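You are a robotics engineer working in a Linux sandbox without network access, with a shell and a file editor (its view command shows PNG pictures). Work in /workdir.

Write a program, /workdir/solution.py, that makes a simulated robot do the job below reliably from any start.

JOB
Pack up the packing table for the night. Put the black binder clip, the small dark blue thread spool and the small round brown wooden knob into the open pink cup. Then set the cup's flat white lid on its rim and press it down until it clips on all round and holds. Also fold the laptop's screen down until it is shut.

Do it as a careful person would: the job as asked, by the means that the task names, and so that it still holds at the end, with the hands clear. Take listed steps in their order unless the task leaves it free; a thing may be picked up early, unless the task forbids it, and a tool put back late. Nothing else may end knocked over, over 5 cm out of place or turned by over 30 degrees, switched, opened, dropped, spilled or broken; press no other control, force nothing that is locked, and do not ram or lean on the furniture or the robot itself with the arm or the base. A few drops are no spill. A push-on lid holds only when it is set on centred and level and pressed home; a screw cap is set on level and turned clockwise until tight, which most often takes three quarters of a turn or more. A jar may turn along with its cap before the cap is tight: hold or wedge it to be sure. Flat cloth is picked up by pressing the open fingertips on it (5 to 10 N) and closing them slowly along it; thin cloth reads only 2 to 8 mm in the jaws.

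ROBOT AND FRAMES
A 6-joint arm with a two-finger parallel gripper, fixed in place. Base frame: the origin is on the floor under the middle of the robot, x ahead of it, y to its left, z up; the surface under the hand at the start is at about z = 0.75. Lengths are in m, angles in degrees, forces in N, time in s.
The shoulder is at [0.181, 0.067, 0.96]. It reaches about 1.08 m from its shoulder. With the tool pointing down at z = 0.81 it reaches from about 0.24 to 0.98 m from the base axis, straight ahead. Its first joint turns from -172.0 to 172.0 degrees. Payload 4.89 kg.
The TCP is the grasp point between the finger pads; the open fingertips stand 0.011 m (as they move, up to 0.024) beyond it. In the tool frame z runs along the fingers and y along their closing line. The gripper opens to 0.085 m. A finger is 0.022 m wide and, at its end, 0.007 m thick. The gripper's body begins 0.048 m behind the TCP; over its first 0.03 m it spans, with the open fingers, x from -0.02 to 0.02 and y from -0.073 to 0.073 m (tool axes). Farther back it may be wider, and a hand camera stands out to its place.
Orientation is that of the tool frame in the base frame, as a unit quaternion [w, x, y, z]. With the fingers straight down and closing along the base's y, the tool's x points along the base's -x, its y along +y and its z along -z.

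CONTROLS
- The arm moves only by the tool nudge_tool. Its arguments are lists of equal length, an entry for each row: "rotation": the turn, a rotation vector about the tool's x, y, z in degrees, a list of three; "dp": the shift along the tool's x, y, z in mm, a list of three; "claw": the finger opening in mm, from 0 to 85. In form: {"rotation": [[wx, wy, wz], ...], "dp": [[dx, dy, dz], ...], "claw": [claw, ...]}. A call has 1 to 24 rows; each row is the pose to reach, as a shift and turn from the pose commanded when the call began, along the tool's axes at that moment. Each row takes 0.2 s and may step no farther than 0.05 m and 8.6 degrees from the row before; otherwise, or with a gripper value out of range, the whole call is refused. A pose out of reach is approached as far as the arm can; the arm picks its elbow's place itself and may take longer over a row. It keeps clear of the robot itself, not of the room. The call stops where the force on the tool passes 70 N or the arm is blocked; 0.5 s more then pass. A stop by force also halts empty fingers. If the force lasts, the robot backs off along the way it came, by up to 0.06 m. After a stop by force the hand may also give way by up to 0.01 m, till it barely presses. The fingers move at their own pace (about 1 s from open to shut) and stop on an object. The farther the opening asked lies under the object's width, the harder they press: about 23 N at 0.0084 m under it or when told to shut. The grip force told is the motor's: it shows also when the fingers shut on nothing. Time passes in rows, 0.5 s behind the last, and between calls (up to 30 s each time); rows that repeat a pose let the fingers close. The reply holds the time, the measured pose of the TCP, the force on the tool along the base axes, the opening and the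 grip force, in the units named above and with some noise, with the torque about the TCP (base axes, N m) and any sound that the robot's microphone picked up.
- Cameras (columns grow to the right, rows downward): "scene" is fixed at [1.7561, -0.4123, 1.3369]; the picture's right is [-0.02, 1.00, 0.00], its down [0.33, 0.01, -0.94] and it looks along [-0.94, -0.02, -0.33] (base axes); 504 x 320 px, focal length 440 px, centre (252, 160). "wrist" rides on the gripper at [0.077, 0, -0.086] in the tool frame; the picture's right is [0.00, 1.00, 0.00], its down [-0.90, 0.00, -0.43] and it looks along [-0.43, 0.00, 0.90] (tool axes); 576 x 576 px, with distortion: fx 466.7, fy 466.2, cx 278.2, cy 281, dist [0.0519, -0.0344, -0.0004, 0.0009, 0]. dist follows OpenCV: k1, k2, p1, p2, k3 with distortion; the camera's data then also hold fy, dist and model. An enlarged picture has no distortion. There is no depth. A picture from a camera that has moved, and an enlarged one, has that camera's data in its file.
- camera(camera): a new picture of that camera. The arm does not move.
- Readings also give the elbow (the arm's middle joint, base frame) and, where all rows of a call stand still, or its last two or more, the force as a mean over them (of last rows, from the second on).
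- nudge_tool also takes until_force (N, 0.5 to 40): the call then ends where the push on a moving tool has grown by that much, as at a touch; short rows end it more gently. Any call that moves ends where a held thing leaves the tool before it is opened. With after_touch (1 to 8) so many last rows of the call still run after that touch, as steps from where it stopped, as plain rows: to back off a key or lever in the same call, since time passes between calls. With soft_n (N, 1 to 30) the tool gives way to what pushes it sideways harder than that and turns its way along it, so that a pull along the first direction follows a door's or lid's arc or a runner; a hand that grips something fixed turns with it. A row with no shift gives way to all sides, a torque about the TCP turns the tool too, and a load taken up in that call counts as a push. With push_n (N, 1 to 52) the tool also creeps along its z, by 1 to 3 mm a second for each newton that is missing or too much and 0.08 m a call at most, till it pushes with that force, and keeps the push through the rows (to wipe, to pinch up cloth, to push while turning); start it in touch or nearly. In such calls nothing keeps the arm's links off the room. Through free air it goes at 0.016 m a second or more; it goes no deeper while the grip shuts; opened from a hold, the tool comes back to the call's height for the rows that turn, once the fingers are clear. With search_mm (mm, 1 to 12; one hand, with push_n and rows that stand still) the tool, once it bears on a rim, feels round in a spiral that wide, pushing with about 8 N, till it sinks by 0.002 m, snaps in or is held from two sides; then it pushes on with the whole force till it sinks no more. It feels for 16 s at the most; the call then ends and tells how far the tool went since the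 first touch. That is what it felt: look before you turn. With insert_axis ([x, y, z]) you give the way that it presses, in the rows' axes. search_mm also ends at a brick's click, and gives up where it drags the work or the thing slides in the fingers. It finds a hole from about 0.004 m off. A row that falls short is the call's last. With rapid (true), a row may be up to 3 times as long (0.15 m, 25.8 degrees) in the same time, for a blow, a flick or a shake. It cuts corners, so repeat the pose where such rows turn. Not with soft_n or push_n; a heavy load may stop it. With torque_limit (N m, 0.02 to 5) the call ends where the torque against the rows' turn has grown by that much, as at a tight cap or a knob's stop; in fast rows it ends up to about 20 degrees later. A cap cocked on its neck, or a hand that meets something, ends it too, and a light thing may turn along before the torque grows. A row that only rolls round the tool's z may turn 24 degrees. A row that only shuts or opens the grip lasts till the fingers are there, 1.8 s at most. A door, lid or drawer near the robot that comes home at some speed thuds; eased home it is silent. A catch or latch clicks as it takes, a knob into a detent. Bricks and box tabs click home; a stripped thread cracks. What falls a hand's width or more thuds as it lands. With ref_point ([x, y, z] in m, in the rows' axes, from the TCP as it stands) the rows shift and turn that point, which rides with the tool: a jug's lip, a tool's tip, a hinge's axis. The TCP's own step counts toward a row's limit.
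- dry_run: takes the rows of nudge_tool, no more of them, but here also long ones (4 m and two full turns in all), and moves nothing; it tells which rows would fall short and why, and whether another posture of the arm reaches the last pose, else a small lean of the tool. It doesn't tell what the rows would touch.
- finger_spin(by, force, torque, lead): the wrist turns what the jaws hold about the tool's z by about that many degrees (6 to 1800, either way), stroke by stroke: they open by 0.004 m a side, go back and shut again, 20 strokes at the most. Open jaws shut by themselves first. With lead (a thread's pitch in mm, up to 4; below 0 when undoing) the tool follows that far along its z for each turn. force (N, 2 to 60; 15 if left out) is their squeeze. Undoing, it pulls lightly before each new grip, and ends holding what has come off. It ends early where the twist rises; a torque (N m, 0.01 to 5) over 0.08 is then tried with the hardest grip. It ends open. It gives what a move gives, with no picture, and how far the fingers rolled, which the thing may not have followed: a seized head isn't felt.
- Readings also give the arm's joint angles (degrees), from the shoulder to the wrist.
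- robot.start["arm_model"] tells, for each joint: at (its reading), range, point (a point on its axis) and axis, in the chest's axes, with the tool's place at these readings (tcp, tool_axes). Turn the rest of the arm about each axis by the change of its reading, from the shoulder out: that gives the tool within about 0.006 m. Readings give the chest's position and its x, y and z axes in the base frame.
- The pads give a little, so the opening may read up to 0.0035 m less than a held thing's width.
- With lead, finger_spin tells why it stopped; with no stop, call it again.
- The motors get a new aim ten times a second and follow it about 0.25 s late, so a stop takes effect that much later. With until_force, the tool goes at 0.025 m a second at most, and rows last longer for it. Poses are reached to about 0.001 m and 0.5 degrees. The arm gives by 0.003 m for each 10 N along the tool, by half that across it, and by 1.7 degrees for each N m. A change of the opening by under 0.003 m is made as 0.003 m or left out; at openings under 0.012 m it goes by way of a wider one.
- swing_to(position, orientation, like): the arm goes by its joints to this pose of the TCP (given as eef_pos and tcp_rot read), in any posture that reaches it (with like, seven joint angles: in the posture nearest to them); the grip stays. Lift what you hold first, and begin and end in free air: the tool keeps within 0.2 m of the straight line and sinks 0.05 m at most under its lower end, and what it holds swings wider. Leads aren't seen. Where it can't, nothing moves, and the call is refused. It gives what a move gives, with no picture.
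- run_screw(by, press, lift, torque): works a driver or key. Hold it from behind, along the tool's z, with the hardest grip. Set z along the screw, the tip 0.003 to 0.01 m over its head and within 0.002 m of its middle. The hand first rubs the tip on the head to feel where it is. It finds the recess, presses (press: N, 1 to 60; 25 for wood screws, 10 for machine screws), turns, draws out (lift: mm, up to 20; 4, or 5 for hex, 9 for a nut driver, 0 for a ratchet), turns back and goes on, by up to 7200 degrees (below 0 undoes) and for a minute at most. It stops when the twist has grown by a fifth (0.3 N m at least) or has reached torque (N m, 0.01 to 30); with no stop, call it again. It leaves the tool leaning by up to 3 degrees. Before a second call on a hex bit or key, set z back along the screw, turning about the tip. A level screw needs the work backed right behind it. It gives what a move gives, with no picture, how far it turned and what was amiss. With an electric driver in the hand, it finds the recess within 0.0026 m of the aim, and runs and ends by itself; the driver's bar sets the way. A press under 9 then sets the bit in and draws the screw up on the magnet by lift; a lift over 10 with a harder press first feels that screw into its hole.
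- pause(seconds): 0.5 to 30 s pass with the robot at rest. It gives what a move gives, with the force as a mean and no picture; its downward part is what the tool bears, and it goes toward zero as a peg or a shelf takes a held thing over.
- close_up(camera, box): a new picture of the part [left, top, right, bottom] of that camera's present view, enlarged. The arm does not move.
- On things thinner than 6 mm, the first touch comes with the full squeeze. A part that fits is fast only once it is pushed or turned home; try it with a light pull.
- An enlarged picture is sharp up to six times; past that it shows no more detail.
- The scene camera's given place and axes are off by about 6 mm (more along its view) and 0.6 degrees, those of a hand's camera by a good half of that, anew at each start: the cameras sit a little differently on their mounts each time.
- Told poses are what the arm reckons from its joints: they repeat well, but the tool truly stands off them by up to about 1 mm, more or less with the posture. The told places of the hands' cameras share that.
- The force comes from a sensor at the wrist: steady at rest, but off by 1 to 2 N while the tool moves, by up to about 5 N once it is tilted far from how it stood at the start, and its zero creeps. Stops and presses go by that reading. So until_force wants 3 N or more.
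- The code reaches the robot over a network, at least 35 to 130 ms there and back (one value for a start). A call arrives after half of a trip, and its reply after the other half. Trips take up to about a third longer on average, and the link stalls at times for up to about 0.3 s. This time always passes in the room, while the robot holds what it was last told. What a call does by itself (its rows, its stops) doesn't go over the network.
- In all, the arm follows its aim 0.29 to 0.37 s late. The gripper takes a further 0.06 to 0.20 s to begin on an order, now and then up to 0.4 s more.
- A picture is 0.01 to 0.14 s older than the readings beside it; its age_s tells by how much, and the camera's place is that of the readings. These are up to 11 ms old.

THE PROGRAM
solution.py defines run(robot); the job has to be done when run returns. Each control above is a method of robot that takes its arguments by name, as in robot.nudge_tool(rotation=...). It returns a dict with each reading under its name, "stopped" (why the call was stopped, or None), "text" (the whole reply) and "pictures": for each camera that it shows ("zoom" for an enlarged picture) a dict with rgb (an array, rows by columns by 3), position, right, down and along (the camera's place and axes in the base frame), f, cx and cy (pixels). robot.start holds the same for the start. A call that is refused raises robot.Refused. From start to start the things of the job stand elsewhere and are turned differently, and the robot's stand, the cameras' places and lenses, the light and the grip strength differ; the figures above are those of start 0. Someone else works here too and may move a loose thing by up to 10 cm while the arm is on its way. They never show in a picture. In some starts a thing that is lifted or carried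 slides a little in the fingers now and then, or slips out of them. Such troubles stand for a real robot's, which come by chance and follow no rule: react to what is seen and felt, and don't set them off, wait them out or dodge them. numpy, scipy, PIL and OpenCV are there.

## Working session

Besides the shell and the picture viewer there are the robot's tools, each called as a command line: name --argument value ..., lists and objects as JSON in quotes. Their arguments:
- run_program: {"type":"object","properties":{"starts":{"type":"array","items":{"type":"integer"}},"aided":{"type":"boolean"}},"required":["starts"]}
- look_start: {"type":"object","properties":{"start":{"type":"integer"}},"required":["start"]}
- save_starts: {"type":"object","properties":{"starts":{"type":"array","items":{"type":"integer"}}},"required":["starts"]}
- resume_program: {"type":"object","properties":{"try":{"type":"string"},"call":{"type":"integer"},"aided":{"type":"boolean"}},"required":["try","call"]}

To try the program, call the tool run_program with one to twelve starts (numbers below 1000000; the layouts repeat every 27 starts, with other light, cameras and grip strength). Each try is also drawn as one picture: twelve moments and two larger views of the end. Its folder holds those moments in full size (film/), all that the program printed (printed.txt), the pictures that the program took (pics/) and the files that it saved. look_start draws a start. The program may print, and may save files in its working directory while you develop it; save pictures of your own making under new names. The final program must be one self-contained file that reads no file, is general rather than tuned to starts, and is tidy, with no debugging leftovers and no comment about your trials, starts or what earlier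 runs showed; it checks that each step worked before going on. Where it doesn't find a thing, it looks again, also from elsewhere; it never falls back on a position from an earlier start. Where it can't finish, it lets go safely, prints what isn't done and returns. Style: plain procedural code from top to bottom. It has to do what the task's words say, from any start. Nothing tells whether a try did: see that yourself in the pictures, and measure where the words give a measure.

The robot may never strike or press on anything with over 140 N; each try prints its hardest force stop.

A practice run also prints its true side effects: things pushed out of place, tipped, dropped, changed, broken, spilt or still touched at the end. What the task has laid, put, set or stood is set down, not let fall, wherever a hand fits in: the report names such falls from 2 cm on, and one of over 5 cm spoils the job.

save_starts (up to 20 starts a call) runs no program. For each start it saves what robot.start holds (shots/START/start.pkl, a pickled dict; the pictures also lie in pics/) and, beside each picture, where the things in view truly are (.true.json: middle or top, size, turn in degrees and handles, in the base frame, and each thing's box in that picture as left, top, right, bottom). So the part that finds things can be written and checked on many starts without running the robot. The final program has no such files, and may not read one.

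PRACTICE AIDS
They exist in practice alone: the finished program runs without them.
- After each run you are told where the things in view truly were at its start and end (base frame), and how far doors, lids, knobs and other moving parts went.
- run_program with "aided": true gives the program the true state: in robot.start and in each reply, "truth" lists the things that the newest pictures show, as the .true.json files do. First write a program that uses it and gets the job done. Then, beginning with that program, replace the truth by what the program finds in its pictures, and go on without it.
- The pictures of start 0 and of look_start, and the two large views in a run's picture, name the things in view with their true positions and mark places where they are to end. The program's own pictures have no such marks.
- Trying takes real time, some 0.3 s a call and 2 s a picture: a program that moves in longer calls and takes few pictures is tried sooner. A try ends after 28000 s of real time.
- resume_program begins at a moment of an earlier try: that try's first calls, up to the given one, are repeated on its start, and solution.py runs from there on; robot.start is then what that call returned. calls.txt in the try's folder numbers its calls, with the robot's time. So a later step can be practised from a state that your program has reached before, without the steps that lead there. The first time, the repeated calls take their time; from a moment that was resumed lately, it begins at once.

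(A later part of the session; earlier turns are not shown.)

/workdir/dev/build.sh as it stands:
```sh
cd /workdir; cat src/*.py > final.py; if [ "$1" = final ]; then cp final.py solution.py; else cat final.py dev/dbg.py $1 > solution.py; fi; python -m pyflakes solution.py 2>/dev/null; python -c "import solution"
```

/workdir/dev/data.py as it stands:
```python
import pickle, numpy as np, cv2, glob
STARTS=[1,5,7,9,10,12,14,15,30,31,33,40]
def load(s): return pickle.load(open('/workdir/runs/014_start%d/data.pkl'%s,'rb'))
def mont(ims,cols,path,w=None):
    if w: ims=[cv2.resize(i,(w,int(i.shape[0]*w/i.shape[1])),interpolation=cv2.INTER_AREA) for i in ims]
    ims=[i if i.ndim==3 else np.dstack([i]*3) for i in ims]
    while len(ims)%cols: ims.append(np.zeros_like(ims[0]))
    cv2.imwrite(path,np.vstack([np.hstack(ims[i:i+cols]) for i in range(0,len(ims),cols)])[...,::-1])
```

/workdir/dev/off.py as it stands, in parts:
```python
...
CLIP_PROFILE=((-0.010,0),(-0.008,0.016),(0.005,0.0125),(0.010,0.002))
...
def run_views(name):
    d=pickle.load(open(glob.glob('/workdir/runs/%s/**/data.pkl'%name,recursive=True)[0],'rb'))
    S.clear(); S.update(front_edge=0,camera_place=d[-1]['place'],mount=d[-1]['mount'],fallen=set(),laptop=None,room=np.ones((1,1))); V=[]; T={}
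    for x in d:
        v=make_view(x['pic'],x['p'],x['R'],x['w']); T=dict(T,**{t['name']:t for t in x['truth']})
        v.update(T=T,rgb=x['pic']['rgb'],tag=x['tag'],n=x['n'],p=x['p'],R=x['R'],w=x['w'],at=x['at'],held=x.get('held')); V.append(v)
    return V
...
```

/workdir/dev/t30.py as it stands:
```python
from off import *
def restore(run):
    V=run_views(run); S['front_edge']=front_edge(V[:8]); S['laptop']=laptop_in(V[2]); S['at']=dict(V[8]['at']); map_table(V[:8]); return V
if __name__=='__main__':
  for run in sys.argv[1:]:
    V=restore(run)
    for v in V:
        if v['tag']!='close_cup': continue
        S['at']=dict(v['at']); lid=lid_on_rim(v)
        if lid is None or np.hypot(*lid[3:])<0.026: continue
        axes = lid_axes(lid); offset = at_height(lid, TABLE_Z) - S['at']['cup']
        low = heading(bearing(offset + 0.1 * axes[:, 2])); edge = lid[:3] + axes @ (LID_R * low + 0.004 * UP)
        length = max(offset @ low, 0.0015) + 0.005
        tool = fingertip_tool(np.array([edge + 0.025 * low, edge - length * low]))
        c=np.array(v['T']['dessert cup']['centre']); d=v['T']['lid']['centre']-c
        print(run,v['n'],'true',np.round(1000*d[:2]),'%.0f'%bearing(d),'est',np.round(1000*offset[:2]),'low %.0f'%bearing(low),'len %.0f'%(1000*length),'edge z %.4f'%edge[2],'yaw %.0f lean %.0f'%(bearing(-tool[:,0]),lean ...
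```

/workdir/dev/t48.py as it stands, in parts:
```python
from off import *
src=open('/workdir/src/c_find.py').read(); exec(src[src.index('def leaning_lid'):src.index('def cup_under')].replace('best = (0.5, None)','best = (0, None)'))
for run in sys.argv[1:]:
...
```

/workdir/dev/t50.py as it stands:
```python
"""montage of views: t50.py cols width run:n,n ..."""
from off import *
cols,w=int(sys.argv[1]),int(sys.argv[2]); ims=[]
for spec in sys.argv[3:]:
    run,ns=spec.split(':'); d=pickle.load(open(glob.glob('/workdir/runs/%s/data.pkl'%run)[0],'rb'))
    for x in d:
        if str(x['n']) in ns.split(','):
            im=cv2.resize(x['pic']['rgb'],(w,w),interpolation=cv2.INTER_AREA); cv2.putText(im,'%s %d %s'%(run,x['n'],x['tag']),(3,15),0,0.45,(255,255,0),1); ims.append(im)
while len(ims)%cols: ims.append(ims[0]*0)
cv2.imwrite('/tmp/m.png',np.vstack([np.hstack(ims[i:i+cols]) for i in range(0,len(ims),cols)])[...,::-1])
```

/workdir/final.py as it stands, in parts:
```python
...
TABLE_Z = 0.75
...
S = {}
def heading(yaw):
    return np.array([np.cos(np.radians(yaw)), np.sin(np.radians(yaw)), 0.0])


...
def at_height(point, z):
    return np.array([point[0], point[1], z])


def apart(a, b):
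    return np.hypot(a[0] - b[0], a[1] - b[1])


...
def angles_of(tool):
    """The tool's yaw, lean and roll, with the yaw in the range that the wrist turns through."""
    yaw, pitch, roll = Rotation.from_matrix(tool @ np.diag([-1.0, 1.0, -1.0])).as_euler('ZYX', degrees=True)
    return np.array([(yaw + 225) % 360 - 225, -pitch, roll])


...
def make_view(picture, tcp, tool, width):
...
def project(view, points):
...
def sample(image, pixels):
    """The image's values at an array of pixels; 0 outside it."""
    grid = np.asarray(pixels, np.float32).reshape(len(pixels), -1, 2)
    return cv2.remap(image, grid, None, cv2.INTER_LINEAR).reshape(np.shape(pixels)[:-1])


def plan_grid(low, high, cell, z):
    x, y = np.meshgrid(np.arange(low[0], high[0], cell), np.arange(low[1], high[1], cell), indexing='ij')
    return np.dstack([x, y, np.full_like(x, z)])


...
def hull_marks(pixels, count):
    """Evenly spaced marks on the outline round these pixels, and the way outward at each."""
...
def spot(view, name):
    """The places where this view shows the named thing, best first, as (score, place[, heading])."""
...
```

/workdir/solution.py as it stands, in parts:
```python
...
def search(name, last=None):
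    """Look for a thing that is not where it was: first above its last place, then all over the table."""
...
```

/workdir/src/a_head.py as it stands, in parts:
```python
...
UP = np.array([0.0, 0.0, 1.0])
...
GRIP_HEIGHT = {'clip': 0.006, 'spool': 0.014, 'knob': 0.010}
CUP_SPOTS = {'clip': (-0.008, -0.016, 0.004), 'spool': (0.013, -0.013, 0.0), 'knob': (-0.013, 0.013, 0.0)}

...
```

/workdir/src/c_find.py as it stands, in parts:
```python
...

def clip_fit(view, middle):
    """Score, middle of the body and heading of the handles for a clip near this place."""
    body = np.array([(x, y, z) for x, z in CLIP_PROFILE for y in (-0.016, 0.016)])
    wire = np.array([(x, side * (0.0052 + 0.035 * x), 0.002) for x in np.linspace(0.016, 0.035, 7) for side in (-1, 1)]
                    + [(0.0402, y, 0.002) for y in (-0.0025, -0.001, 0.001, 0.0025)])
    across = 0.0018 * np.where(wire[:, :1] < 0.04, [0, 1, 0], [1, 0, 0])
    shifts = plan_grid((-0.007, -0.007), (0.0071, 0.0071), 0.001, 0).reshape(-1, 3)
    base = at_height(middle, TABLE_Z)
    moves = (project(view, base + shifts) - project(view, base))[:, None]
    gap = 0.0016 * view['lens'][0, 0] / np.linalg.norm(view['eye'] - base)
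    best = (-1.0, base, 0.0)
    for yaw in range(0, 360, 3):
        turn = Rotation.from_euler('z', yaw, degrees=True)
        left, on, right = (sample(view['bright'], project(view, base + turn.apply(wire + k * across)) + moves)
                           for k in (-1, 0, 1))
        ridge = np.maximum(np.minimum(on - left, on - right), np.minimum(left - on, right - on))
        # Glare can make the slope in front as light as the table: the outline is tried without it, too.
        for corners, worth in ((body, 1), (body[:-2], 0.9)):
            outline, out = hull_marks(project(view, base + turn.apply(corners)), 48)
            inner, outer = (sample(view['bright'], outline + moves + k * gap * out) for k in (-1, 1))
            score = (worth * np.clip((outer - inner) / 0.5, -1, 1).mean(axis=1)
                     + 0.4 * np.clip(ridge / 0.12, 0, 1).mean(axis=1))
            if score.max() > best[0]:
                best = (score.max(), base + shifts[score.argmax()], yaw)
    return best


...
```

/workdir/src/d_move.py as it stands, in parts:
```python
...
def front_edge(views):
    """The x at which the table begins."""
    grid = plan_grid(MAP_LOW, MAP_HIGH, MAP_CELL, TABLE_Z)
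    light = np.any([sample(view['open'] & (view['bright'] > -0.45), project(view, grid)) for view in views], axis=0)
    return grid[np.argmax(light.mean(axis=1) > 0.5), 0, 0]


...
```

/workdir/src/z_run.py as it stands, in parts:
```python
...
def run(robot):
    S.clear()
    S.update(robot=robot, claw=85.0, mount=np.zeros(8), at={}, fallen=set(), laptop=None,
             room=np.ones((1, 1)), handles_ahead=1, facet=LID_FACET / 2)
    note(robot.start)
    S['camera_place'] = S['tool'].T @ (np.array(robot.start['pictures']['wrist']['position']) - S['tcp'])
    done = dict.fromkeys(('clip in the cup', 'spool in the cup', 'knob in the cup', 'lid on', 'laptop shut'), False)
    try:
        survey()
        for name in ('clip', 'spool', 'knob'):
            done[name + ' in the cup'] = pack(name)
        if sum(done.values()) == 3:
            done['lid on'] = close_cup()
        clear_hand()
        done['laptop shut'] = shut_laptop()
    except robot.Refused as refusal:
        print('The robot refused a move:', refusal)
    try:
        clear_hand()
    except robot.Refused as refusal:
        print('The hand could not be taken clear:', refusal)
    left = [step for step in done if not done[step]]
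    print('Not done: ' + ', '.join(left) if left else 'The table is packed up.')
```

```bash
cd /workdir/dev && cat > /tmp/a.py <<'E'
import sys; sys.path.insert(0,'/workdir/dev')
from off import *
import t30
for f in sorted(glob.glob('/workdir/runs/05[89]_*/data.pkl')):
    run=f.split('/')[-2]
    V=run_views(run); S['front_edge']=front_edge(V[:8]); 
    out=[]
    for v,w in zip(V,V[1:]):
        if v['tag']=='close_look' and w['tag']!='close_look' and 'clip' in v['at']:
            S['at']=dict(v['at']); r=spot(v,'clip'); t=v['T']['binder clip']
            if r: out.append('%d sc%.2f err%d rel%d'%(v['n'],r[0][0],(r[0][2]-t['yaw']-90+180)%360-180,(t['yaw']+90-angles_of(v['R'])[0]+180)%360-180))
    print(run,out)
E
python /tmp/a.py; python t50.py 3 500 059_start121:40,47 059_start136:40,47 058_start109:38,46
```

```text
058_start108 ['27 sc1.03 err-1 rel1']
058_start109 ['38 sc1.06 err-179 rel-1']
058_start110 ['27 sc1.17 err0 rel179', '50 sc1.17 err1 rel178']
058_start111 ['28 sc1.25 err-1 rel0']
058_start112 ['27 sc1.08 err-1 rel-178']
058_start113 ['27 sc1.17 err0 rel179']
058_start114 ['31 sc1.24 err0 rel0']
058_start115 ['28 sc1.12 err-3 rel179']
058_start116 ['27 sc1.13 err1 rel0']
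058_start96 ['27 sc1.03 err1 rel0']
059_start117 ['27 sc0.89 err2 rel1', '39 sc1.15 err2 rel1']
059_start118 ['27 sc1.14 err0 rel0']
059_start119 ['27 sc1.10 err2 rel178', '39 sc1.10 err-2 rel178']
059_start120 ['27 sc1.05 err0 rel179', '39 sc1.21 err-2 rel179']
059_start121 ['27 sc1.14 err-1 rel-2', '40 sc1.10 err175 rel-4']
059_start122 ['28 sc1.05 err-2 rel2']
059_start123 ['27 sc0.98 err1 rel0']
059_start135 ['27 sc1.00 err-1 rel0']
059_start136 ['27 sc1.05 err0 rel-3', '40 sc1.02 err-176 rel0']
059_start137 ['27 sc1.15 err0 rel-179']
059_start138 ['27 sc1.18 err-1 rel-178']
059_start139 ['27 sc1.13 err-1 rel177']
```

View /tmp/m.png

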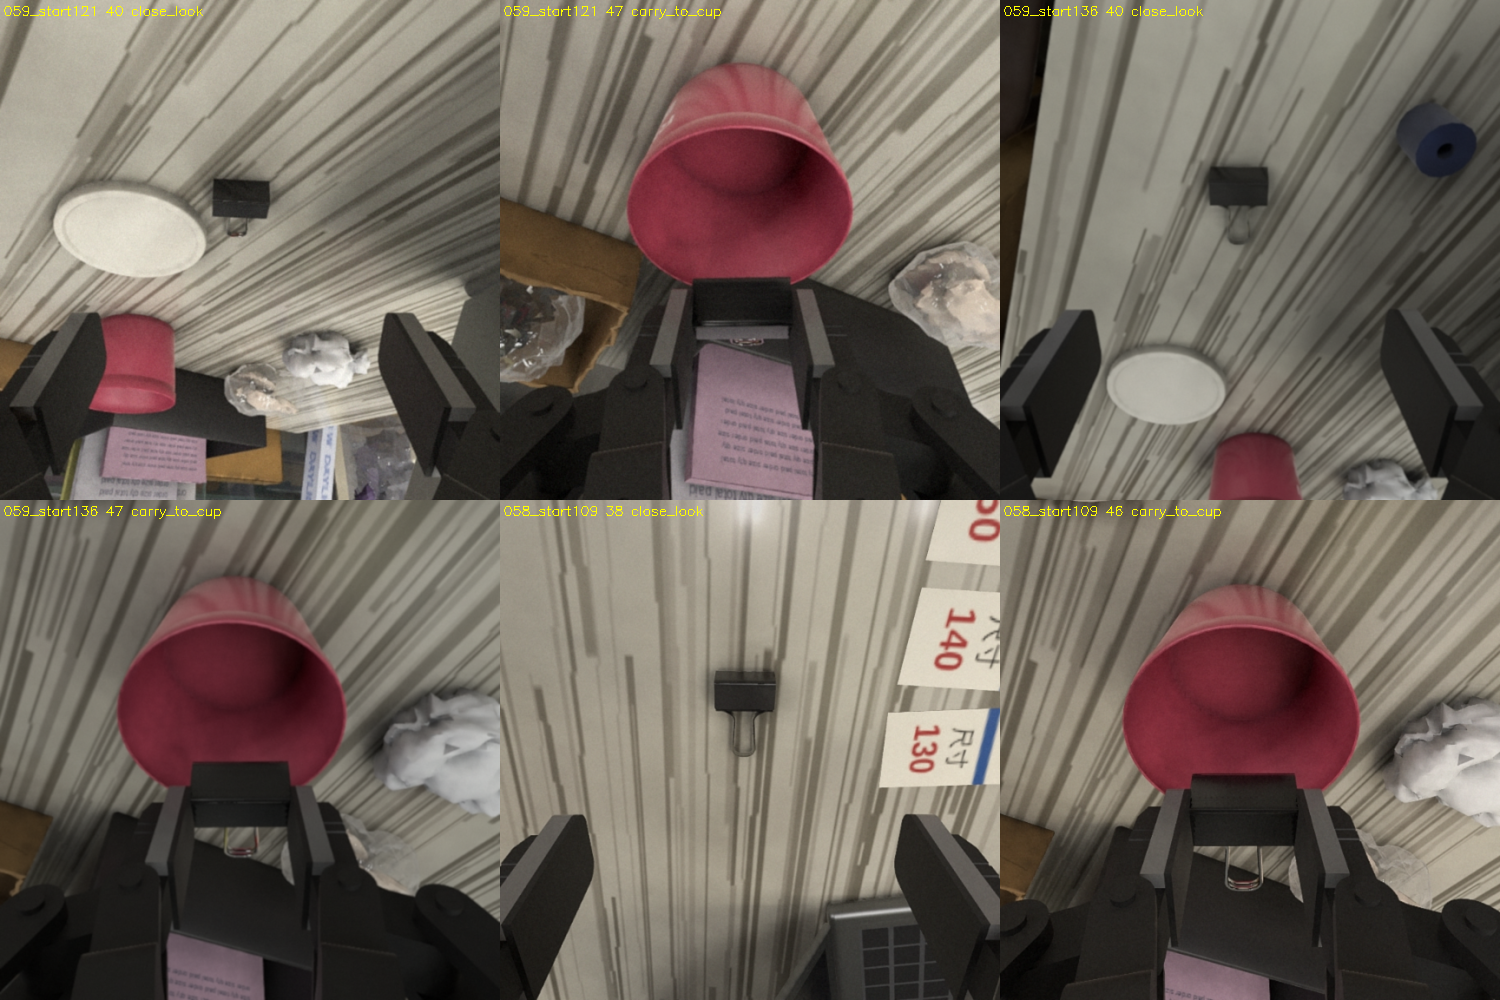

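```bash
cd /workdir/dev && cat > t60.py <<'E'
"""collect clip views -> /tmp/clipviews.pkl"""
from off import *
out=[]
for f in sorted(glob.glob('/workdir/runs/0[345]*/data.pkl')):
    run=f.split('/')[-2]
    try: d=pickle.load(open(f,'rb'))
    except Exception: continue
    if len(d)<9 or 'place' not in d[-1]: continue
    S.clear(); S.update(front_edge=0,camera_place=d[-1]['place'],mount=d[-1]['mount'],fallen=set(),laptop=None,room=np.ones((1,1)))
    if d[-1].get('cast') is not None: S['cast']=d[-1]['cast']
    for x in d:
        t=[t for t in x['truth'] if t['name']=='binder clip']
        if not t or x['tag']!='close_look' or 'clip' not in x['at'] or t[0].get('tilt',0)>5: continue
        c=np.array(t[0]['centre'])-0.015*heading(t[0]['yaw']+90)
        if apart(c,x['at']['clip'])>0.012 or np.linalg.norm(x['p']-c)>0.16: continue
        v=make_view(x['pic'],x['p'],x['R'],x['w'])
        out.append((run,x['n'],{k:v[k] for k in ('bright','eye','axes','lens','dist')},c,t[0]['yaw']+90))
print(len(out)); pickle.dump(out,open('/tmp/clipviews.pkl','wb'))
E
python t60.py; cat > t61.py <<'E'
from off import *
D=pickle.load(open('/tmp/clipviews.pkl','rb'))
def parts(view,middle,yaws):
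    body = np.array([(x, y, z) for x, z in CLIP_PROFILE for y in (-0.016, 0.016)])
    long=[(x, side * (0.0052 + 0.035 * x), 0.002) for x in np.linspace(0.016, 0.035, 7) for side in (-1, 1)]
    end=[(0.0402, y, 0.002) for y in (-0.0025, -0.001, 0.001, 0.0025)]
    far=[(x, side * (0.0052 + 0.035 * x), 0.002) for x in (0.046,0.05,0.054) for side in (-1, 1)]
    wire=np.array(long+end+far); across=0.0018*np.array([[0,1,0]]*14+[[1,0,0]]*4+[[0,1,0]]*6)
    shifts = plan_grid((-0.007, -0.007), (0.0071, 0.0071), 0.001, 0).reshape(-1, 3)
    base = at_height(middle, TABLE_Z)
    moves = (project(view, base + shifts) - project(view, base))[:, None]
    gap = 0.0016 * view['lens'][0, 0] / np.linalg.norm(view['eye'] - base)
    R=[]
    for yaw in yaws:
        turn = Rotation.from_euler('z', yaw, degrees=True)
        left, on, right = (sample(view['bright'], project(view, base + turn.apply(wire + k * across)) + moves) for k in (-1, 0, 1))
        ridge = np.clip(np.maximum(np.minimum(on - left, on - right), np.minimum(left - on, right - on))/0.12,0,1)
        b=[]
        for corners, worth in ((body, 1), (body[:-2], 0.9)):
            outline, out = hull_marks(project(view, base + turn.apply(corners)), 48)
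            inner, outer = (sample(view['bright'], outline + moves + k * gap * out) for k in (-1, 1))
            b.append(worth * np.clip((outer - inner) / 0.5, -1, 1).mean(axis=1))
        R.append(np.column_stack([np.max(b,axis=0),ridge[:,:14].mean(1),ridge[:,14:18].mean(1),ridge[:,18:].mean(1)]))
    return np.vstack(R)
P=[(parts(v,c,y+np.arange(-6,7,3)),parts(v,c,y+180+np.arange(-6,7,3))) for _,_,v,c,y in D]
for w in [(1,.311,.089,0),(1,.311,.089,-.15),(1,.25,.15,0),(1,.25,.15,-.15),(1,.25,.2,-.1),(1,.2,.2,0),(1,.2,.2,-.1),(1,.3,.2,-.2),(1,.3,.3,-.2)]:
    m=np.array([(a@w).max()-(b@w).max() for a,b in P]); s=np.array([(a@w).max() for a,b in P])
    print(w,'wrong',(m<0).sum(),'of',len(m),np.round(np.sort(m)[:7],2),'med %.2f'%np.median(m),'score',np.round(np.percentile(s,[0,5,50]),2))
E
python t61.py
```

```text
94
(1, 0.311, 0.089, 0) wrong 6 of 94 [-0.07 -0.06 -0.02 -0.01 -0.01 -0.    0.  ] med 0.16 score [0.88 0.98 1.11]
(1, 0.311, 0.089, -0.15) wrong 7 of 94 [-0.05 -0.03 -0.03 -0.01 -0.   -0.   -0.  ] med 0.16 score [0.88 0.97 1.1 ]
(1, 0.25, 0.15, 0) wrong 8 of 94 [-0.09 -0.06 -0.05 -0.04 -0.02 -0.02 -0.02] med 0.11 score [0.84 0.95 1.08]
(1, 0.25, 0.15, -0.15) wrong 9 of 94 [-0.05 -0.05 -0.04 -0.04 -0.02 -0.02 -0.02] med 0.12 score [0.84 0.94 1.08]
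(1, 0.25, 0.2, -0.1) wrong 11 of 94 [-0.07 -0.06 -0.05 -0.04 -0.03 -0.02 -0.02] med 0.13 score [0.86 0.95 1.1 ]
(1, 0.2, 0.2, 0) wrong 17 of 94 [-0.11 -0.09 -0.06 -0.05 -0.04 -0.04 -0.03] med 0.10 score [0.84 0.91 1.07]
(1, 0.2, 0.2, -0.1) wrong 17 of 94 [-0.09 -0.08 -0.06 -0.05 -0.04 -0.04 -0.04] med 0.09 score [0.83 0.91 1.07]
(1, 0.3, 0.2, -0.2) wrong 6 of 94 [-0.05 -0.04 -0.04 -0.03 -0.01 -0.01  0.  ] med 0.16 score [0.88 0.96 1.14]
(1, 0.3, 0.3, -0.2) wrong 4 of 94 [-0.07 -0.01 -0.01 -0.01  0.    0.    0.02] med 0.21 score [0.96 1.   1.18]
```

```bash
cd /workdir/dev && cat > t62.py <<'E'
from off import *
D=pickle.load(open('/tmp/clipviews.pkl','rb'))
def plan(v,c,y,x0=0.012,x1=0.06,h=0.014,z=0.003):
    g=plan_grid((x0,-h),(x1,h),0.0005,z)
    return sample(v['bright'],project(v,at_height(c,TABLE_Z)+Rotation.from_euler('z',y,degrees=True).apply(g.reshape(-1,3)).reshape(g.shape)))
ims=[np.hstack([plan(v,c,y),plan(v,c,y+180),np.full((96,4),1.)]) for _,_,v,c,y in D]
ims=[np.clip(170+130*(i-np.median(i)),0,255).astype(np.uint8) for i in ims]
while len(ims)%12: ims.append(ims[0]*0)
cv2.imwrite('/tmp/m.png',np.vstack([np.hstack(ims[i:i+12]) for i in range(0,len(ims),12)]))
for blk in (9,13,21):
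  for x0,x1 in ((0.03,0.046),(0.02,0.046),(0.026,0.044)):
    m=[]
    for _,_,v,c,y in D:
        e=[]
        for k in (0,180):
            p=plan(v,c,y+k); ev=cv2.cornerMinEigenVal(p,blk)
            e.append(ev[int((x0-0.012)/0.0005):int((x1-0.012)/0.0005),28-12:28+12].mean())
        m.append(np.log(e[0]/e[1]))
    m=np.array(m); print(blk,x0,x1,(m<0).sum(),np.round(np.sort(m)[:6],2),np.round(np.median(m),2))
E
python t62.py
```

```text
9 0.03 0.046 0 [1.   1.27 1.92 2.05 2.19 2.48] 4.29
9 0.02 0.046 1 [-0.06  1.06  1.57  1.58  1.63  1.7 ] 3.22
9 0.026 0.044 0 [1.1  1.3  1.59 1.78 1.81 1.91] 3.99
13 0.03 0.046 0 [1.26 1.51 2.13 2.23 2.46 2.75] 4.58
13 0.02 0.046 1 [-0.13  0.97  1.41  1.62  1.72  1.74] 3.32
13 0.026 0.044 0 [1.05 1.52 1.86 1.99 2.02 2.08] 4.13
21 0.03 0.046 0 [1.57 1.74 1.8  2.51 2.6  2.8 ] 4.74
21 0.02 0.046 1 [-0.15  0.75  1.4   1.41  1.49  1.6 ] 3.4
21 0.026 0.044 0 [0.8  1.2  1.75 1.77 1.87 2.06] 4.22
```

View /tmp/m.png

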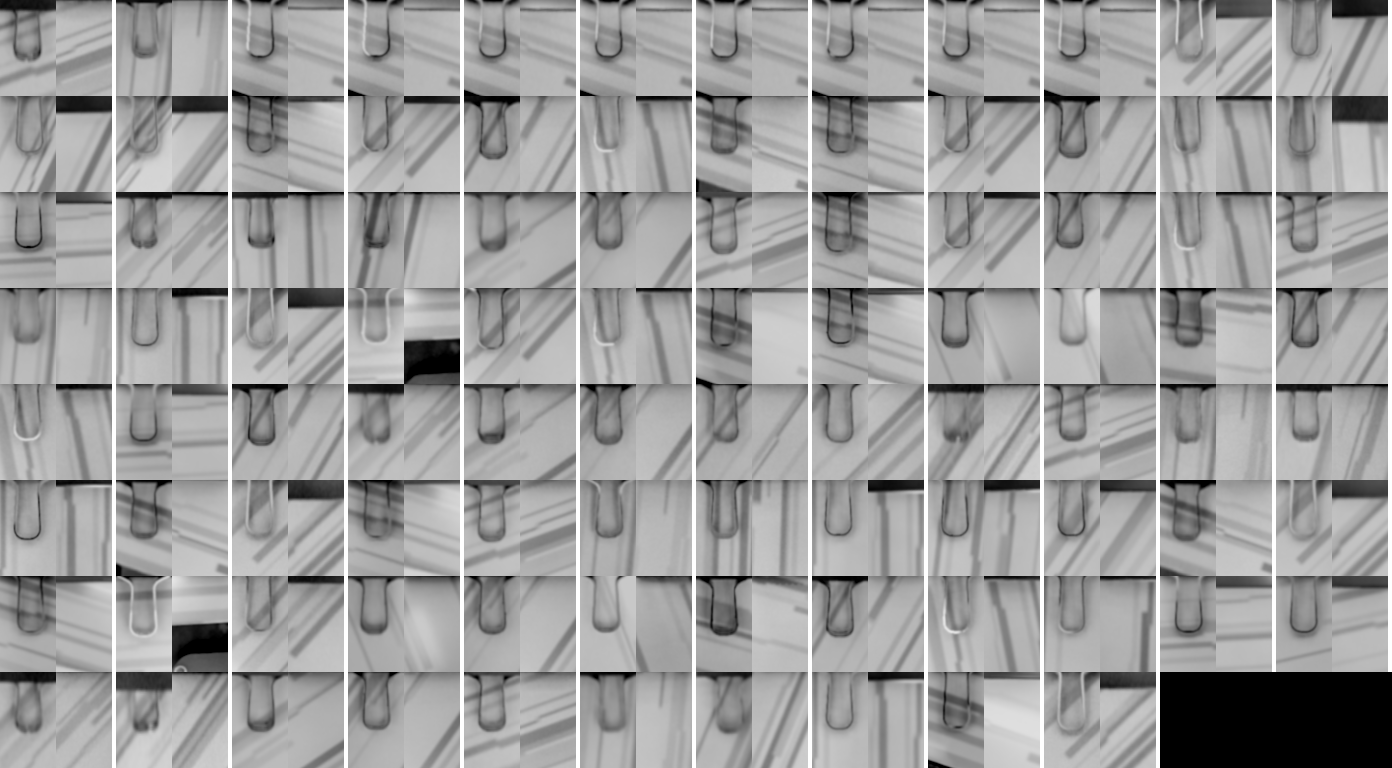

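```bash
cd /workdir && python - <<'E'
s=open('src/c_find.py').read()
s=s.replace('''def clip_fit(view, middle):''','''def loop_strength(view, place, yaw):
    """How curved the edges are where the loop of the clip's handles would lie; the table's grain is straight."""
    patch = plan_grid((0.026, -0.01), (0.05, 0.01), 0.0005, 0.003) @ [heading(yaw), heading(yaw + 90), UP]
    return cv2.cornerMinEigenVal(sample(view['bright'], project(view, place + patch)), 13)[8:-8, 8:-8].mean()


def clip_fit(view, middle):''')
s=s.replace('''    best = (-1.0, base, 0.0)
    for yaw in range(0, 360, 3):''','''    fits = []
    for yaw in range(0, 360, 3):''')
s=s.replace('''            if score.max() > best[0]:
                best = (score.max(), base + shifts[score.argmax()], yaw)
    return best
''','''            fits.append((score.max(), base + shifts[score.argmax()], yaw))
    fits.sort(key=lambda fit: -fit[0])
    best, place, line = fits[0]
    handles = heading(max((line, line + 180), key=lambda yaw: loop_strength(view, place, yaw)))
    return next((best, place, yaw) for _, place, yaw in fits if heading(yaw) @ handles > 0.98)
''')
open('src/c_find.py','w').write(s)
s=open('src/a_head.py').read()
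s=s.replace("'clip': (-0.008, -0.016, 0.004)","'clip': (-0.008, -0.016, 0.008)")
open('src/a_head.py','w').write(s)
E
cd dev; cat > /tmp/a.py <<'E'
import sys; sys.path.insert(0,'/workdir/dev')
from off import *
D=pickle.load(open('/tmp/clipviews.pkl','rb'))
E=[]
for r,n,v,c,y in D:
    s,p,yaw=clip_fit(v,c+[0.002,-0.002,0]); E.append((abs((yaw-y+180)%360-180),1000*apart(p,c),s))
E=np.array(E); print(np.percentile(E,[0,50,95,100],axis=0))
E
python /tmp/a.py; cd ..; sh dev/build.sh
```

```text
[[0.   0.   0.93]
 [1.   1.41 1.1 ]
 [2.   4.47 1.2 ]
 [5.   4.47 1.34]]
```

```bash
cd /workdir && sh dev/build.sh final && wc solution.py && awk 'length>120{print FILENAME": "FNR": "length}' solution.py; python - <<'E'
import re,ast
s=open('/workdir/solution.py').read()
t=ast.parse(s)
names=[n.name for n in t.body if isinstance(n,ast.FunctionDef)]+[x.id for n in t.body if isinstance(n,ast.Assign) for tg in n.targets for x in ast.walk(tg) if isinstance(x,ast.Name)]
print('unused',[n for n in names if len(re.findall(r'\b%s\b'%n,s))<2])
print('keys',sorted(set(re.findall(r"S\['(\w+)'\]",s))))
print([ (n.name,n.end_lineno-n.lineno+1) for n in t.body if isinstance(n,ast.FunctionDef) and n.end_lineno-n.lineno>27])
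E
grep -n "#" solution.py; grep -n -i "truth\|open(\|pickle\|start [0-9]" solution.py; python -m pycodestyle --max-line-length=120 solution.py 2>&1 | head
```

```text
 1560  9475 72672 solution.py
unused ['run']
keys ['at', 'camera_place', 'claw', 'clip_yaw', 'facet', 'fallen', 'force', 'front_edge', 'handles_ahead', 'laptop', 'mount', 'robot', 'room', 'tcp', 'text', 'tool', 'torque', 'width']
[('grain_matches', 32), ('edge_fit', 39), ('laptop_in', 31)]
9:# Sizes of the things, in metres.
20:# Where the arm's first two joints meet.
23:# Poses to look over the table from: x, y, z, yaw, lean.
31:# The least score of a sighting that is believed.
34:# For the small things: the jaws' opening, the distance to look from, the fingertips' height
35:# over the table, and the spots to try in the cup, ahead of its axis (the clip's: towards its handles).
40:# The hand on the lid: its lean, how high on the skirt its corners bite, how far ahead the lid's middle lies.
43:# The hand's lean before and after it turns over a lid that has fallen upside down.
46:# The hand astride the laptop's screen: its distance from the hinge, its depth over the edge, its dip,
47:# the fingers' slant to the screen when they are clear of it and when they bear on it, and where it ends.
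50:# The robot, its latest readings and what is known of the table.
105:# ---------------------------------------------------------------- pictures
230:# ------------------------------------------------------- finding the things
264:        # Glare on the clip's top leaves only a dark border.
437:    # From near by, its size in the picture tells its distance better than the table's height does.
539:        # Glare can make the slope in front as light as the table: the outline is tried without it, too.
645:# ------------------------------------------------------------------ moving
804:# ----------------------------------------------------------------- looking
916:                # A glimpse from the side is less exact than what is known already.
926:# ------------------------------------------------- small things into the cup
941:    # The clip is taken with the lean that the hand needs at the cup, so that it lands flat there.
1048:        # The things inside stand in the way everywhere: ease them aside where they are lowest.
1092:            # It may lie hidden under the others.
1097:# ----------------------------------------------------------------- the lid
1193:        # The chord in the jaws shortens as the lid creeps forward.
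1372:        # The lid now rests on a finger, which has to dip for the skirt to come off it.
1403:        # The skirt has flats, and only a pinch across two of them holds.
1445:# -------------------------------------------------------------- the laptop
1480:        # A light push towards the hinge keeps the base on the table.
1528:# ------------------------------------------------------------------ the job
python3.13: No module named pycodestyle
```

```bash
cd /workdir && python - <<'E'
s=open('src/z_run.py').read()
s=s.replace("        if sum(done.values()) == 3:\n","        if sum(done.values()) == 3 and ('cup' in S['at'] or search('cup')):\n")
open('src/z_run.py','w').write(s)
E
sh dev/build.sh final && tail -25 solution.py && cp solution.py /workdir/dev/final_v1.py
```

```text
def run(robot):
    S.clear()
    S.update(robot=robot, claw=85.0, mount=np.zeros(8), at={}, fallen=set(), laptop=None,
             room=np.ones((1, 1)), handles_ahead=1, facet=LID_FACET / 2)
    note(robot.start)
    S['camera_place'] = S['tool'].T @ (np.array(robot.start['pictures']['wrist']['position']) - S['tcp'])
    done = dict.fromkeys(('clip in the cup', 'spool in the cup', 'knob in the cup', 'lid on', 'laptop shut'), False)
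    try:
        survey()
        for name in ('clip', 'spool', 'knob'):
            done[name + ' in the cup'] = pack(name)
        if sum(done.values()) == 3 and ('cup' in S['at'] or search('cup')):
            done['lid on'] = close_cup()
        clear_hand()
        done['laptop shut'] = shut_laptop()
    except robot.Refused as refusal:
        print('The robot refused a move:', refusal)
    try:
        clear_hand()
    except robot.Refused as refusal:
        print('The hand could not be taken clear:', refusal)
    left = [step for step in done if not done[step]]
    print('Not done: ' + ', '.join(left) if left else 'The table is packed up.')
```

run_program --starts '[140,141,142,143,144,145,146,147,148,149,150]'

```text
start 140: the program ran to its end; ended at 284 s after 168 calls; force stops 0; side effects: none; picture: runs/060_start140/film.png
truly, at the start (base frame, m): binder clip middle [0.586, -0.116, 0.758], turned 108.0 degrees; dessert cup middle [0.462, -0.759, 0.785], turned 164.0 degrees; thread spool middle [0.436, -0.421, 0.765], turned 84.0 degrees; drawer knob middle [0.352, -0.624, 0.762], turned 171.0 degrees; laptop lid middle [0.607, -0.387, 0.853], turned to 128.0 degrees (shut 0.0, open 135.0); swing tag middle [0.7, -0.09, 0.75], turned -85.0 degrees
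truly, at the end (base frame, m): dessert cup middle [0.462, -0.761, 0.785], turned 164.0 degrees; laptop lid middle [0.783, -0.349, 0.768], turned to -0.0 degrees (shut 0.0, open 135.0); laptop middle [0.781, -0.349, 0.757], turned 102.0 degrees; swing tag middle [0.7, -0.09, 0.75], turned -85.0 degrees; tag punch middle [0.935, -0.02, 0.779], turned -90.0 degrees; swing tag middle [0.7, -0.028, 0.75], turned -91.0 degrees; paper cup middle [0.91, -0.68, 0.798], turned -180.0 degrees; swing tag middle [0.7, 0.034, 0.75], turned -92.0 degrees; crumpled tissue middle [0.722, -0.685, 0.77], turned -160.0 degrees
truly, parts that move: laptop lid turns from 0 (shut) to 135 (open) degrees: 128 at the start, -0 to 128 on the way, -0 at the end
The table is packed up.

start 141: the program ran to its end; ended at 288 s after 171 calls; force stops 0; side effects: none; picture: runs/060_start141/film.png
truly, at the start (base frame, m): binder clip middle [0.342, 0.047, 0.758], turned -93.0 degrees; dessert cup middle [0.521, -0.749, 0.785], turned 19.0 degrees; thread spool middle [0.503, -0.094, 0.765], turned -170.0 degrees; drawer knob middle [0.405, -0.74, 0.762], turned 149.0 degrees; laptop lid middle [0.557, -0.387, 0.853], turned to 128.0 degrees (shut 0.0, open 135.0)
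truly, at the end (base frame, m): dessert cup middle [0.522, -0.75, 0.785], turned 19.0 degrees; laptop lid middle [0.732, -0.348, 0.768], turned to -0.0 degrees (shut 0.0, open 135.0); laptop middle [0.73, -0.348, 0.757], turned 102.0 degrees; tag punch lever middle [0.879, -0.02, 0.886], turned to -0.0 degrees (shut 0.0, open 48.0); swing tag middle [0.65, -0.09, 0.75], turned -85.0 degrees; tag punch middle [0.885, -0.02, 0.779], turned -90.0 degrees; swing tag middle [0.65, -0.028, 0.75], turned -91.0 degrees; paper cup middle [0.86, -0.68, 0.798], turned -180.0 degrees; swing tag middle [0.65, 0.034, 0.75], turned -92.0 degrees; crumpled tissue middle [0.672, -0.685, 0.77], turned -160.0 degrees
truly, parts that move: laptop lid turns from 0 (shut) to 135 (open) degrees: 128 at the start, -0 to 128 on the way, -0 at the end; tag punch lever turns from 0 (shut) to 48 (open) degrees: -0 at the start, -0 to -0 on the way, -0 at the end
The table is packed up.

start 142: the program ran to its end; ended at 286 s after 168 calls; force stops 0; side effects: none; picture: runs/060_start142/film.png
truly, at the start (base frame, m): binder clip middle [0.362, 0.127, 0.758], turned 42.0 degrees; dessert cup middle [0.407, -0.767, 0.785], turned 25.0 degrees; thread spool middle [0.451, -0.231, 0.765], turned 141.0 degrees; drawer knob middle [0.342, -0.622, 0.762], turned -78.0 degrees; laptop lid middle [0.557, -0.387, 0.853], turned to 128.0 degrees (shut 0.0, open 135.0); laptop middle [0.73, -0.35, 0.757], turned 102.0 degrees; swing tag middle [0.65, -0.09, 0.75], turned -85.0 degrees
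truly, at the end (base frame, m): dessert cup middle [0.412, -0.777, 0.785], turned 25.0 degrees; laptop lid middle [0.731, -0.349, 0.768], turned to -0.0 degrees (shut 0.0, open 135.0); laptop middle [0.729, -0.349, 0.757], turned 102.0 degrees; tag punch lever middle [0.879, -0.02, 0.886], turned to -0.0 degrees (shut 0.0, open 48.0); swing tag middle [0.65, -0.09, 0.75], turned -85.0 degrees; tag punch middle [0.885, -0.02, 0.779], turned -90.0 degrees; swing tag middle [0.65, -0.028, 0.75], turned -91.0 degrees; paper cup middle [0.86, -0.68, 0.798], turned -180.0 degrees; swing tag middle [0.65, 0.034, 0.75], turned -92.0 degrees; crumpled tissue middle [0.672, -0.685, 0.77], turned -160.0 degrees
truly, parts that move: laptop lid turns from 0 (shut) to 135 (open) degrees: 128 at the start, -0 to 128 on the way, -0 at the end; tag punch lever turns from 0 (shut) to 48 (open) degrees: -0 at the start, -0 to -0 on the way, -0 at the end
The table is packed up.

start 143: the program ran to its end; ended at 281 s after 154 calls; force stops 0; side effects: none; picture: runs/060_start143/film.png
truly, at the start (base frame, m): binder clip middle [0.427, 0.085, 0.758], turned -22.0 degrees; dessert cup middle [0.495, -0.801, 0.785], turned -74.0 degrees; thread spool middle [0.543, -0.216, 0.765], turned 167.0 degrees; drawer knob middle [0.511, -0.682, 0.762], turned 99.0 degrees; laptop lid middle [0.557, -0.437, 0.853], turned to 128.0 degrees (shut 0.0, open 135.0)
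truly, at the end (base frame, m): dessert cup middle [0.496, -0.802, 0.785], turned -74.0 degrees; laptop lid middle [0.733, -0.399, 0.768], turned to -0.0 degrees (shut 0.0, open 135.0); laptop middle [0.731, -0.4, 0.757], turned 102.0 degrees; tag punch lever middle [0.879, -0.07, 0.886], turned to -0.0 degrees (shut 0.0, open 48.0); swing tag middle [0.65, -0.14, 0.75], turned -85.0 degrees; tag punch middle [0.885, -0.07, 0.779], turned -90.0 degrees; swing tag middle [0.65, -0.078, 0.75], turned -91.0 degrees; paper cup middle [0.86, -0.73, 0.798], turned -180.0 degrees; swing tag middle [0.65, -0.016, 0.75], turned -92.0 degrees; crumpled tissue middle [0.672, -0.735, 0.77], turned -160.0 degrees
truly, parts that move: laptop lid turns from 0 (shut) to 135 (open) degrees: 128 at the start, -0 to 128 on the way, -0 at the end; badge die tray slides from 0 (shut) to 80 (open) mm: 0 at the start, 0 to 0 on the way, 0 at the end; tag punch lever turns from 0 (shut) to 48 (open) degrees: -0 at the start, -0 to -0 on the way, -0 at the end
The table is packed up.

start 144: the program ran to its end; ended at 262 s after 152 calls; force stops 0; side effects: none; picture: runs/060_start144/film.png
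truly, at the start (base frame, m): binder clip middle [0.386, -0.005, 0.758], turned -20.0 degrees; dessert cup middle [0.544, -0.718, 0.785], turned -111.0 degrees; thread spool middle [0.485, -0.126, 0.765], turned -94.0 degrees; drawer knob middle [0.31, -0.677, 0.762], turned 135.0 degrees; laptop lid middle [0.557, -0.387, 0.853], turned to 128.0 degrees (shut 0.0, open 135.0); tape packet middle [-0.04, -0.8, 0.947], turned 172.0 degrees
truly, at the end (base frame, m): dessert cup middle [0.544, -0.718, 0.785], turned -111.0 degrees; laptop lid middle [0.732, -0.35, 0.768], turned to -0.0 degrees (shut 0.0, open 135.0); laptop middle [0.73, -0.35, 0.757], turned 102.0 degrees; tag punch lever middle [0.879, -0.02, 0.886], turned to -0.0 degrees (shut 0.0, open 48.0); swing tag middle [0.65, -0.09, 0.75], turned -85.0 degrees; tag punch middle [0.885, -0.02, 0.779], turned -90.0 degrees; swing tag middle [0.65, -0.028, 0.75], turned -91.0 degrees; paper cup middle [0.86, -0.68, 0.798], turned 180.0 degrees; swing tag middle [0.65, 0.034, 0.75], turned -92.0 degrees; crumpled tissue middle [0.672, -0.685, 0.77], turned -160.0 degrees
truly, parts that move: laptop lid turns from 0 (shut) to 135 (open) degrees: 128 at the start, -0 to 128 on the way, -0 at the end; snap press lever turns from 0 (shut) to 55 (open) degrees: -0 at the start, -0 to -0 on the way, -0 at the end; tag punch lever turns from 0 (shut) to 48 (open) degrees: -0 at the start, -0 to -0 on the way, -0 at the end; snap press ram slides from 0 (shut) to 60 (open) mm: -0 at the start, -0 to -0 on the way, -0 at the end
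The table is packed up.

start 145: the program ran to its end; ended at 284 s after 164 calls; force stops 0; side effects: none; picture: runs/060_start145/film.png
truly, at the start (base frame, m): binder clip middle [0.47, -0.113, 0.758], turned -150.0 degrees; dessert cup middle [0.585, -0.743, 0.785], turned -174.0 degrees; thread spool middle [0.532, -0.256, 0.765], turned -20.0 degrees; drawer knob middle [0.41, -0.725, 0.762], turned 57.0 degrees; laptop lid middle [0.607, -0.387, 0.853], turned to 128.0 degrees (shut 0.0, open 135.0); tape packet middle [0.01, -0.8, 0.947], turned 172.0 degrees; vest box middle [0.01, -0.798, 0.897], turned -179.0 degrees; label box middle [0.035, -0.798, 0.81], turned 179.0 degrees; bagged leads middle [0.075, -0.958, 1.05], turned -180.0 degrees; flat box middle [0.035, -0.8, 0.747], turned -178.0 degrees; leads carton middle [0.035, -0.998, 1.022], turned 179.0 degrees
truly, at the end (base frame, m): dessert cup middle [0.585, -0.744, 0.785], turned -172.0 degrees; laptop lid middle [0.786, -0.35, 0.768], turned to -0.0 degrees (shut 0.0, open 135.0); laptop middle [0.784, -0.35, 0.757], turned 102.0 degrees; tag punch lever middle [0.929, -0.02, 0.886], turned to -0.0 degrees (shut 0.0, open 48.0); swing tag middle [0.7, -0.09, 0.75], turned -85.0 degrees; tag punch middle [0.935, -0.02, 0.779], turned -90.0 degrees; swing tag middle [0.7, -0.028, 0.75], turned -91.0 degrees; paper cup middle [0.91, -0.68, 0.798], turned -180.0 degrees; swing tag middle [0.7, 0.034, 0.75], turned -92.0 degrees; crumpled tissue middle [0.722, -0.685, 0.77], turned -160.0 degrees
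truly, parts that move: laptop lid turns from 0 (shut) to 135 (open) degrees: 128 at the start, -0 to 128 on the way, -0 at the end; tag punch lever turns from 0 (shut) to 48 (open) degrees: -0 at the start, -0 to -0 on the way, -0 at the end
The table is packed up.

start 146: the program ran to its end; ended at 285 s after 162 calls; force stops 0; side effects: none; picture: runs/060_start146/film.png
truly, at the start (base frame, m): binder clip middle [0.423, -0.044, 0.758], turned -11.0 degrees; dessert cup middle [0.528, -0.682, 0.785], turned -178.0 degrees; thread spool middle [0.509, -0.111, 0.765], turned -80.0 degrees; drawer knob middle [0.313, -0.658, 0.762], turned 22.0 degrees; laptop lid middle [0.557, -0.387, 0.853], turned to 128.0 degrees (shut 0.0, open 135.0)
truly, at the end (base frame, m): dessert cup middle [0.529, -0.683, 0.785], turned -178.0 degrees; laptop lid middle [0.733, -0.349, 0.768], turned to -0.0 degrees (shut 0.0, open 135.0); laptop middle [0.731, -0.35, 0.757], turned 102.0 degrees; tag punch lever middle [0.879, -0.02, 0.886], turned to -0.0 degrees (shut 0.0, open 48.0); swing tag middle [0.65, -0.09, 0.75], turned -85.0 degrees; tag punch middle [0.885, -0.02, 0.779], turned -90.0 degrees; swing tag middle [0.65, -0.028, 0.75], turned -91.0 degrees; paper cup middle [0.86, -0.68, 0.798], turned 180.0 degrees; swing tag middle [0.65, 0.034, 0.75], turned -92.0 degrees; crumpled tissue middle [0.672, -0.685, 0.77], turned -160.0 degrees
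truly, parts that move: laptop lid turns from 0 (shut) to 135 (open) degrees: 128 at the start, -0 to 128 on the way, -0 at the end; snap press lever turns from 0 (shut) to 55 (open) degrees: -0 at the start, -0 to -0 on the way, -0 at the end; tag punch lever turns from 0 (shut) to 48 (open) degrees: -0 at the start, -0 to -0 on the way, -0 at the end; snap press ram slides from 0 (shut) to 60 (open) mm: -0 at the start, -0 to -0 on the way, -0 at the end
The table is packed up.

start 147: the program ran to its end; ended at 280 s after 153 calls; force stops 0; side effects: none; picture: runs/060_start147/film.png
truly, at the start (base frame, m): binder clip middle [0.411, -0.094, 0.758], turned 87.0 degrees; dessert cup middle [0.396, -0.89, 0.785], turned -147.0 degrees; thread spool middle [0.533, -0.146, 0.765], turned -115.0 degrees; drawer knob middle [0.276, -0.951, 0.762], turned -123.0 degrees; laptop lid middle [0.507, -0.487, 0.853], turned to 128.0 degrees (shut 0.0, open 135.0); lid middle [0.37, -0.73, 0.755], turned 180.0 degrees
truly, at the end (base frame, m): dessert cup middle [0.396, -0.891, 0.785], turned -148.0 degrees; laptop lid middle [0.681, -0.446, 0.768], turned to -0.0 degrees (shut 0.0, open 135.0); laptop middle [0.679, -0.446, 0.757], turned 102.0 degrees; swing tag middle [0.6, -0.19, 0.75], turned -85.0 degrees; tag punch middle [0.835, -0.12, 0.779], turned -90.0 degrees; swing tag middle [0.6, -0.128, 0.75], turned -91.0 degrees; paper cup middle [0.81, -0.78, 0.798], turned -180.0 degrees; swing tag middle [0.6, -0.066, 0.75], turned -92.0 degrees; crumpled tissue middle [0.622, -0.785, 0.77], turned -160.0 degrees
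truly, parts that move: laptop lid turns from 0 (shut) to 135 (open) degrees: 128 at the start, -0 to 128 on the way, -0 at the end
The table is packed up.

start 148: the program ran to its end; ended at 265 s after 157 calls; force stops 0; side effects: none; picture: runs/060_start148/film.png
truly, at the start (base frame, m): binder clip middle [0.52, -0.014, 0.758], turned -137.0 degrees; dessert cup middle [0.548, -0.83, 0.785], turned -63.0 degrees; thread spool middle [0.56, -0.178, 0.765], turned 123.0 degrees; drawer knob middle [0.392, -0.805, 0.762], turned 9.0 degrees; laptop lid middle [0.607, -0.437, 0.853], turned to 128.0 degrees (shut 0.0, open 135.0); tape packet middle [0.01, -0.85, 0.947], turned 172.0 degrees; vest box middle [0.01, -0.848, 0.897], turned -179.0 degrees
truly, at the end (base frame, m): dessert cup middle [0.548, -0.831, 0.785], turned -61.0 degrees; laptop lid middle [0.782, -0.399, 0.768], turned to -0.0 degrees (shut 0.0, open 135.0); laptop middle [0.78, -0.399, 0.757], turned 102.0 degrees; tag punch lever middle [0.929, -0.07, 0.886], turned to -0.0 degrees (shut 0.0, open 48.0); swing tag middle [0.7, -0.14, 0.75], turned -85.0 degrees; tag punch middle [0.935, -0.07, 0.779], turned -90.0 degrees; swing tag middle [0.7, -0.078, 0.75], turned -91.0 degrees; paper cup middle [0.91, -0.73, 0.798], turned -180.0 degrees; swing tag middle [0.7, -0.016, 0.75], turned -92.0 degrees; crumpled tissue middle [0.722, -0.735, 0.77], turned -160.0 degrees
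truly, parts that move: laptop lid turns from 0 (shut) to 135 (open) degrees: 128 at the start, -0 to 128 on the way, -0 at the end; tag punch lever turns from 0 (shut) to 48 (open) degrees: -0 at the start, -0 to -0 on the way, -0 at the end
The table is packed up.

start 149: the program ran to its end; ended at 271 s after 150 calls; force stops 0; side effects: none; picture: runs/060_start149/film.png
truly, at the start (base frame, m): binder clip middle [0.457, 0.053, 0.758], turned -124.0 degrees; dessert cup middle [0.457, -0.822, 0.785], turned 112.0 degrees; thread spool middle [0.314, -0.225, 0.765], turned -42.0 degrees; drawer knob middle [0.525, -0.678, 0.762], turned 87.0 degrees; laptop lid middle [0.557, -0.437, 0.853], turned to 128.0 degrees (shut 0.0, open 135.0)
truly, at the end (base frame, m): dessert cup middle [0.457, -0.822, 0.785], turned 112.0 degrees; laptop lid middle [0.733, -0.399, 0.768], turned to -0.0 degrees (shut 0.0, open 135.0); laptop middle [0.731, -0.399, 0.757], turned 102.0 degrees; tag punch lever middle [0.879, -0.07, 0.886], turned to -0.0 degrees (shut 0.0, open 48.0); swing tag middle [0.65, -0.14, 0.75], turned -85.0 degrees; tag punch middle [0.885, -0.07, 0.779], turned -90.0 degrees; swing tag middle [0.65, -0.078, 0.75], turned -91.0 degrees; paper cup middle [0.86, -0.73, 0.798], turned 180.0 degrees; swing tag middle [0.65, -0.016, 0.75], turned -92.0 degrees; crumpled tissue middle [0.672, -0.735, 0.77], turned -160.0 degrees
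truly, parts that move: laptop lid turns from 0 (shut) to 135 (open) degrees: 128 at the start, -0 to 128 on the way, -0 at the end; tag punch lever turns from 0 (shut) to 48 (open) degrees: -0 at the start, -0 to -0 on the way, -0 at the end
The table is packed up.

start 150: the program ran to its end; ended at 273 s after 154 calls; force stops 0; side effects: none; picture: runs/060_start150/film.png
truly, at the start (base frame, m): binder clip middle [0.387, 0.045, 0.758], turned -145.0 degrees; dessert cup middle [0.435, -0.757, 0.785], turned -81.0 degrees; thread spool middle [0.509, -0.037, 0.765], turned 164.0 degrees; drawer knob middle [0.255, -0.796, 0.762], turned 0.0 degrees; laptop lid middle [0.507, -0.387, 0.853], turned to 128.0 degrees (shut 0.0, open 135.0); tape packet middle [-0.09, -0.8, 0.947], turned 172.0 degrees; vest box middle [-0.09, -0.798, 0.897], turned -179.0 degrees
truly, at the end (base frame, m): dessert cup middle [0.436, -0.759, 0.785], turned -79.0 degrees; laptop lid middle [0.681, -0.347, 0.768], turned to -0.0 degrees (shut 0.0, open 135.0); laptop middle [0.679, -0.348, 0.757], turned 102.0 degrees; tag punch lever middle [0.829, -0.02, 0.886], turned to -0.0 degrees (shut 0.0, open 48.0); swing tag middle [0.6, -0.09, 0.75], turned -85.0 degrees; tag punch middle [0.835, -0.02, 0.779], turned -90.0 degrees; swing tag middle [0.6, -0.028, 0.75], turned -91.0 degrees; paper cup middle [0.81, -0.68, 0.798], turned -180.0 degrees; swing tag middle [0.6, 0.034, 0.75], turned -92.0 degrees; crumpled tissue middle [0.622, -0.685, 0.77], turned -160.0 degrees
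truly, parts that move: laptop lid turns from 0 (shut) to 135 (open) degrees: 128 at the start, -0 to 128 on the way, -0 at the end; snap press lever turns from 0 (shut) to 55 (open) degrees: -0 at the start, -0 to -0 on the way, -0 at the end; snap press ram slides from 0 (shut) to 60 (open) mm: -0 at the start, -0 to -0 on the way, -0 at the end; badge die tray slides from 0 (shut) to 80 (open) mm: 0 at the start, 0 to 0 on the way, 0 at the end; tag punch lever turns from 0 (shut) to 48 (open) degrees: -0 at the start, -0 to -0 on the way, -0 at the end
The table is packed up.
```

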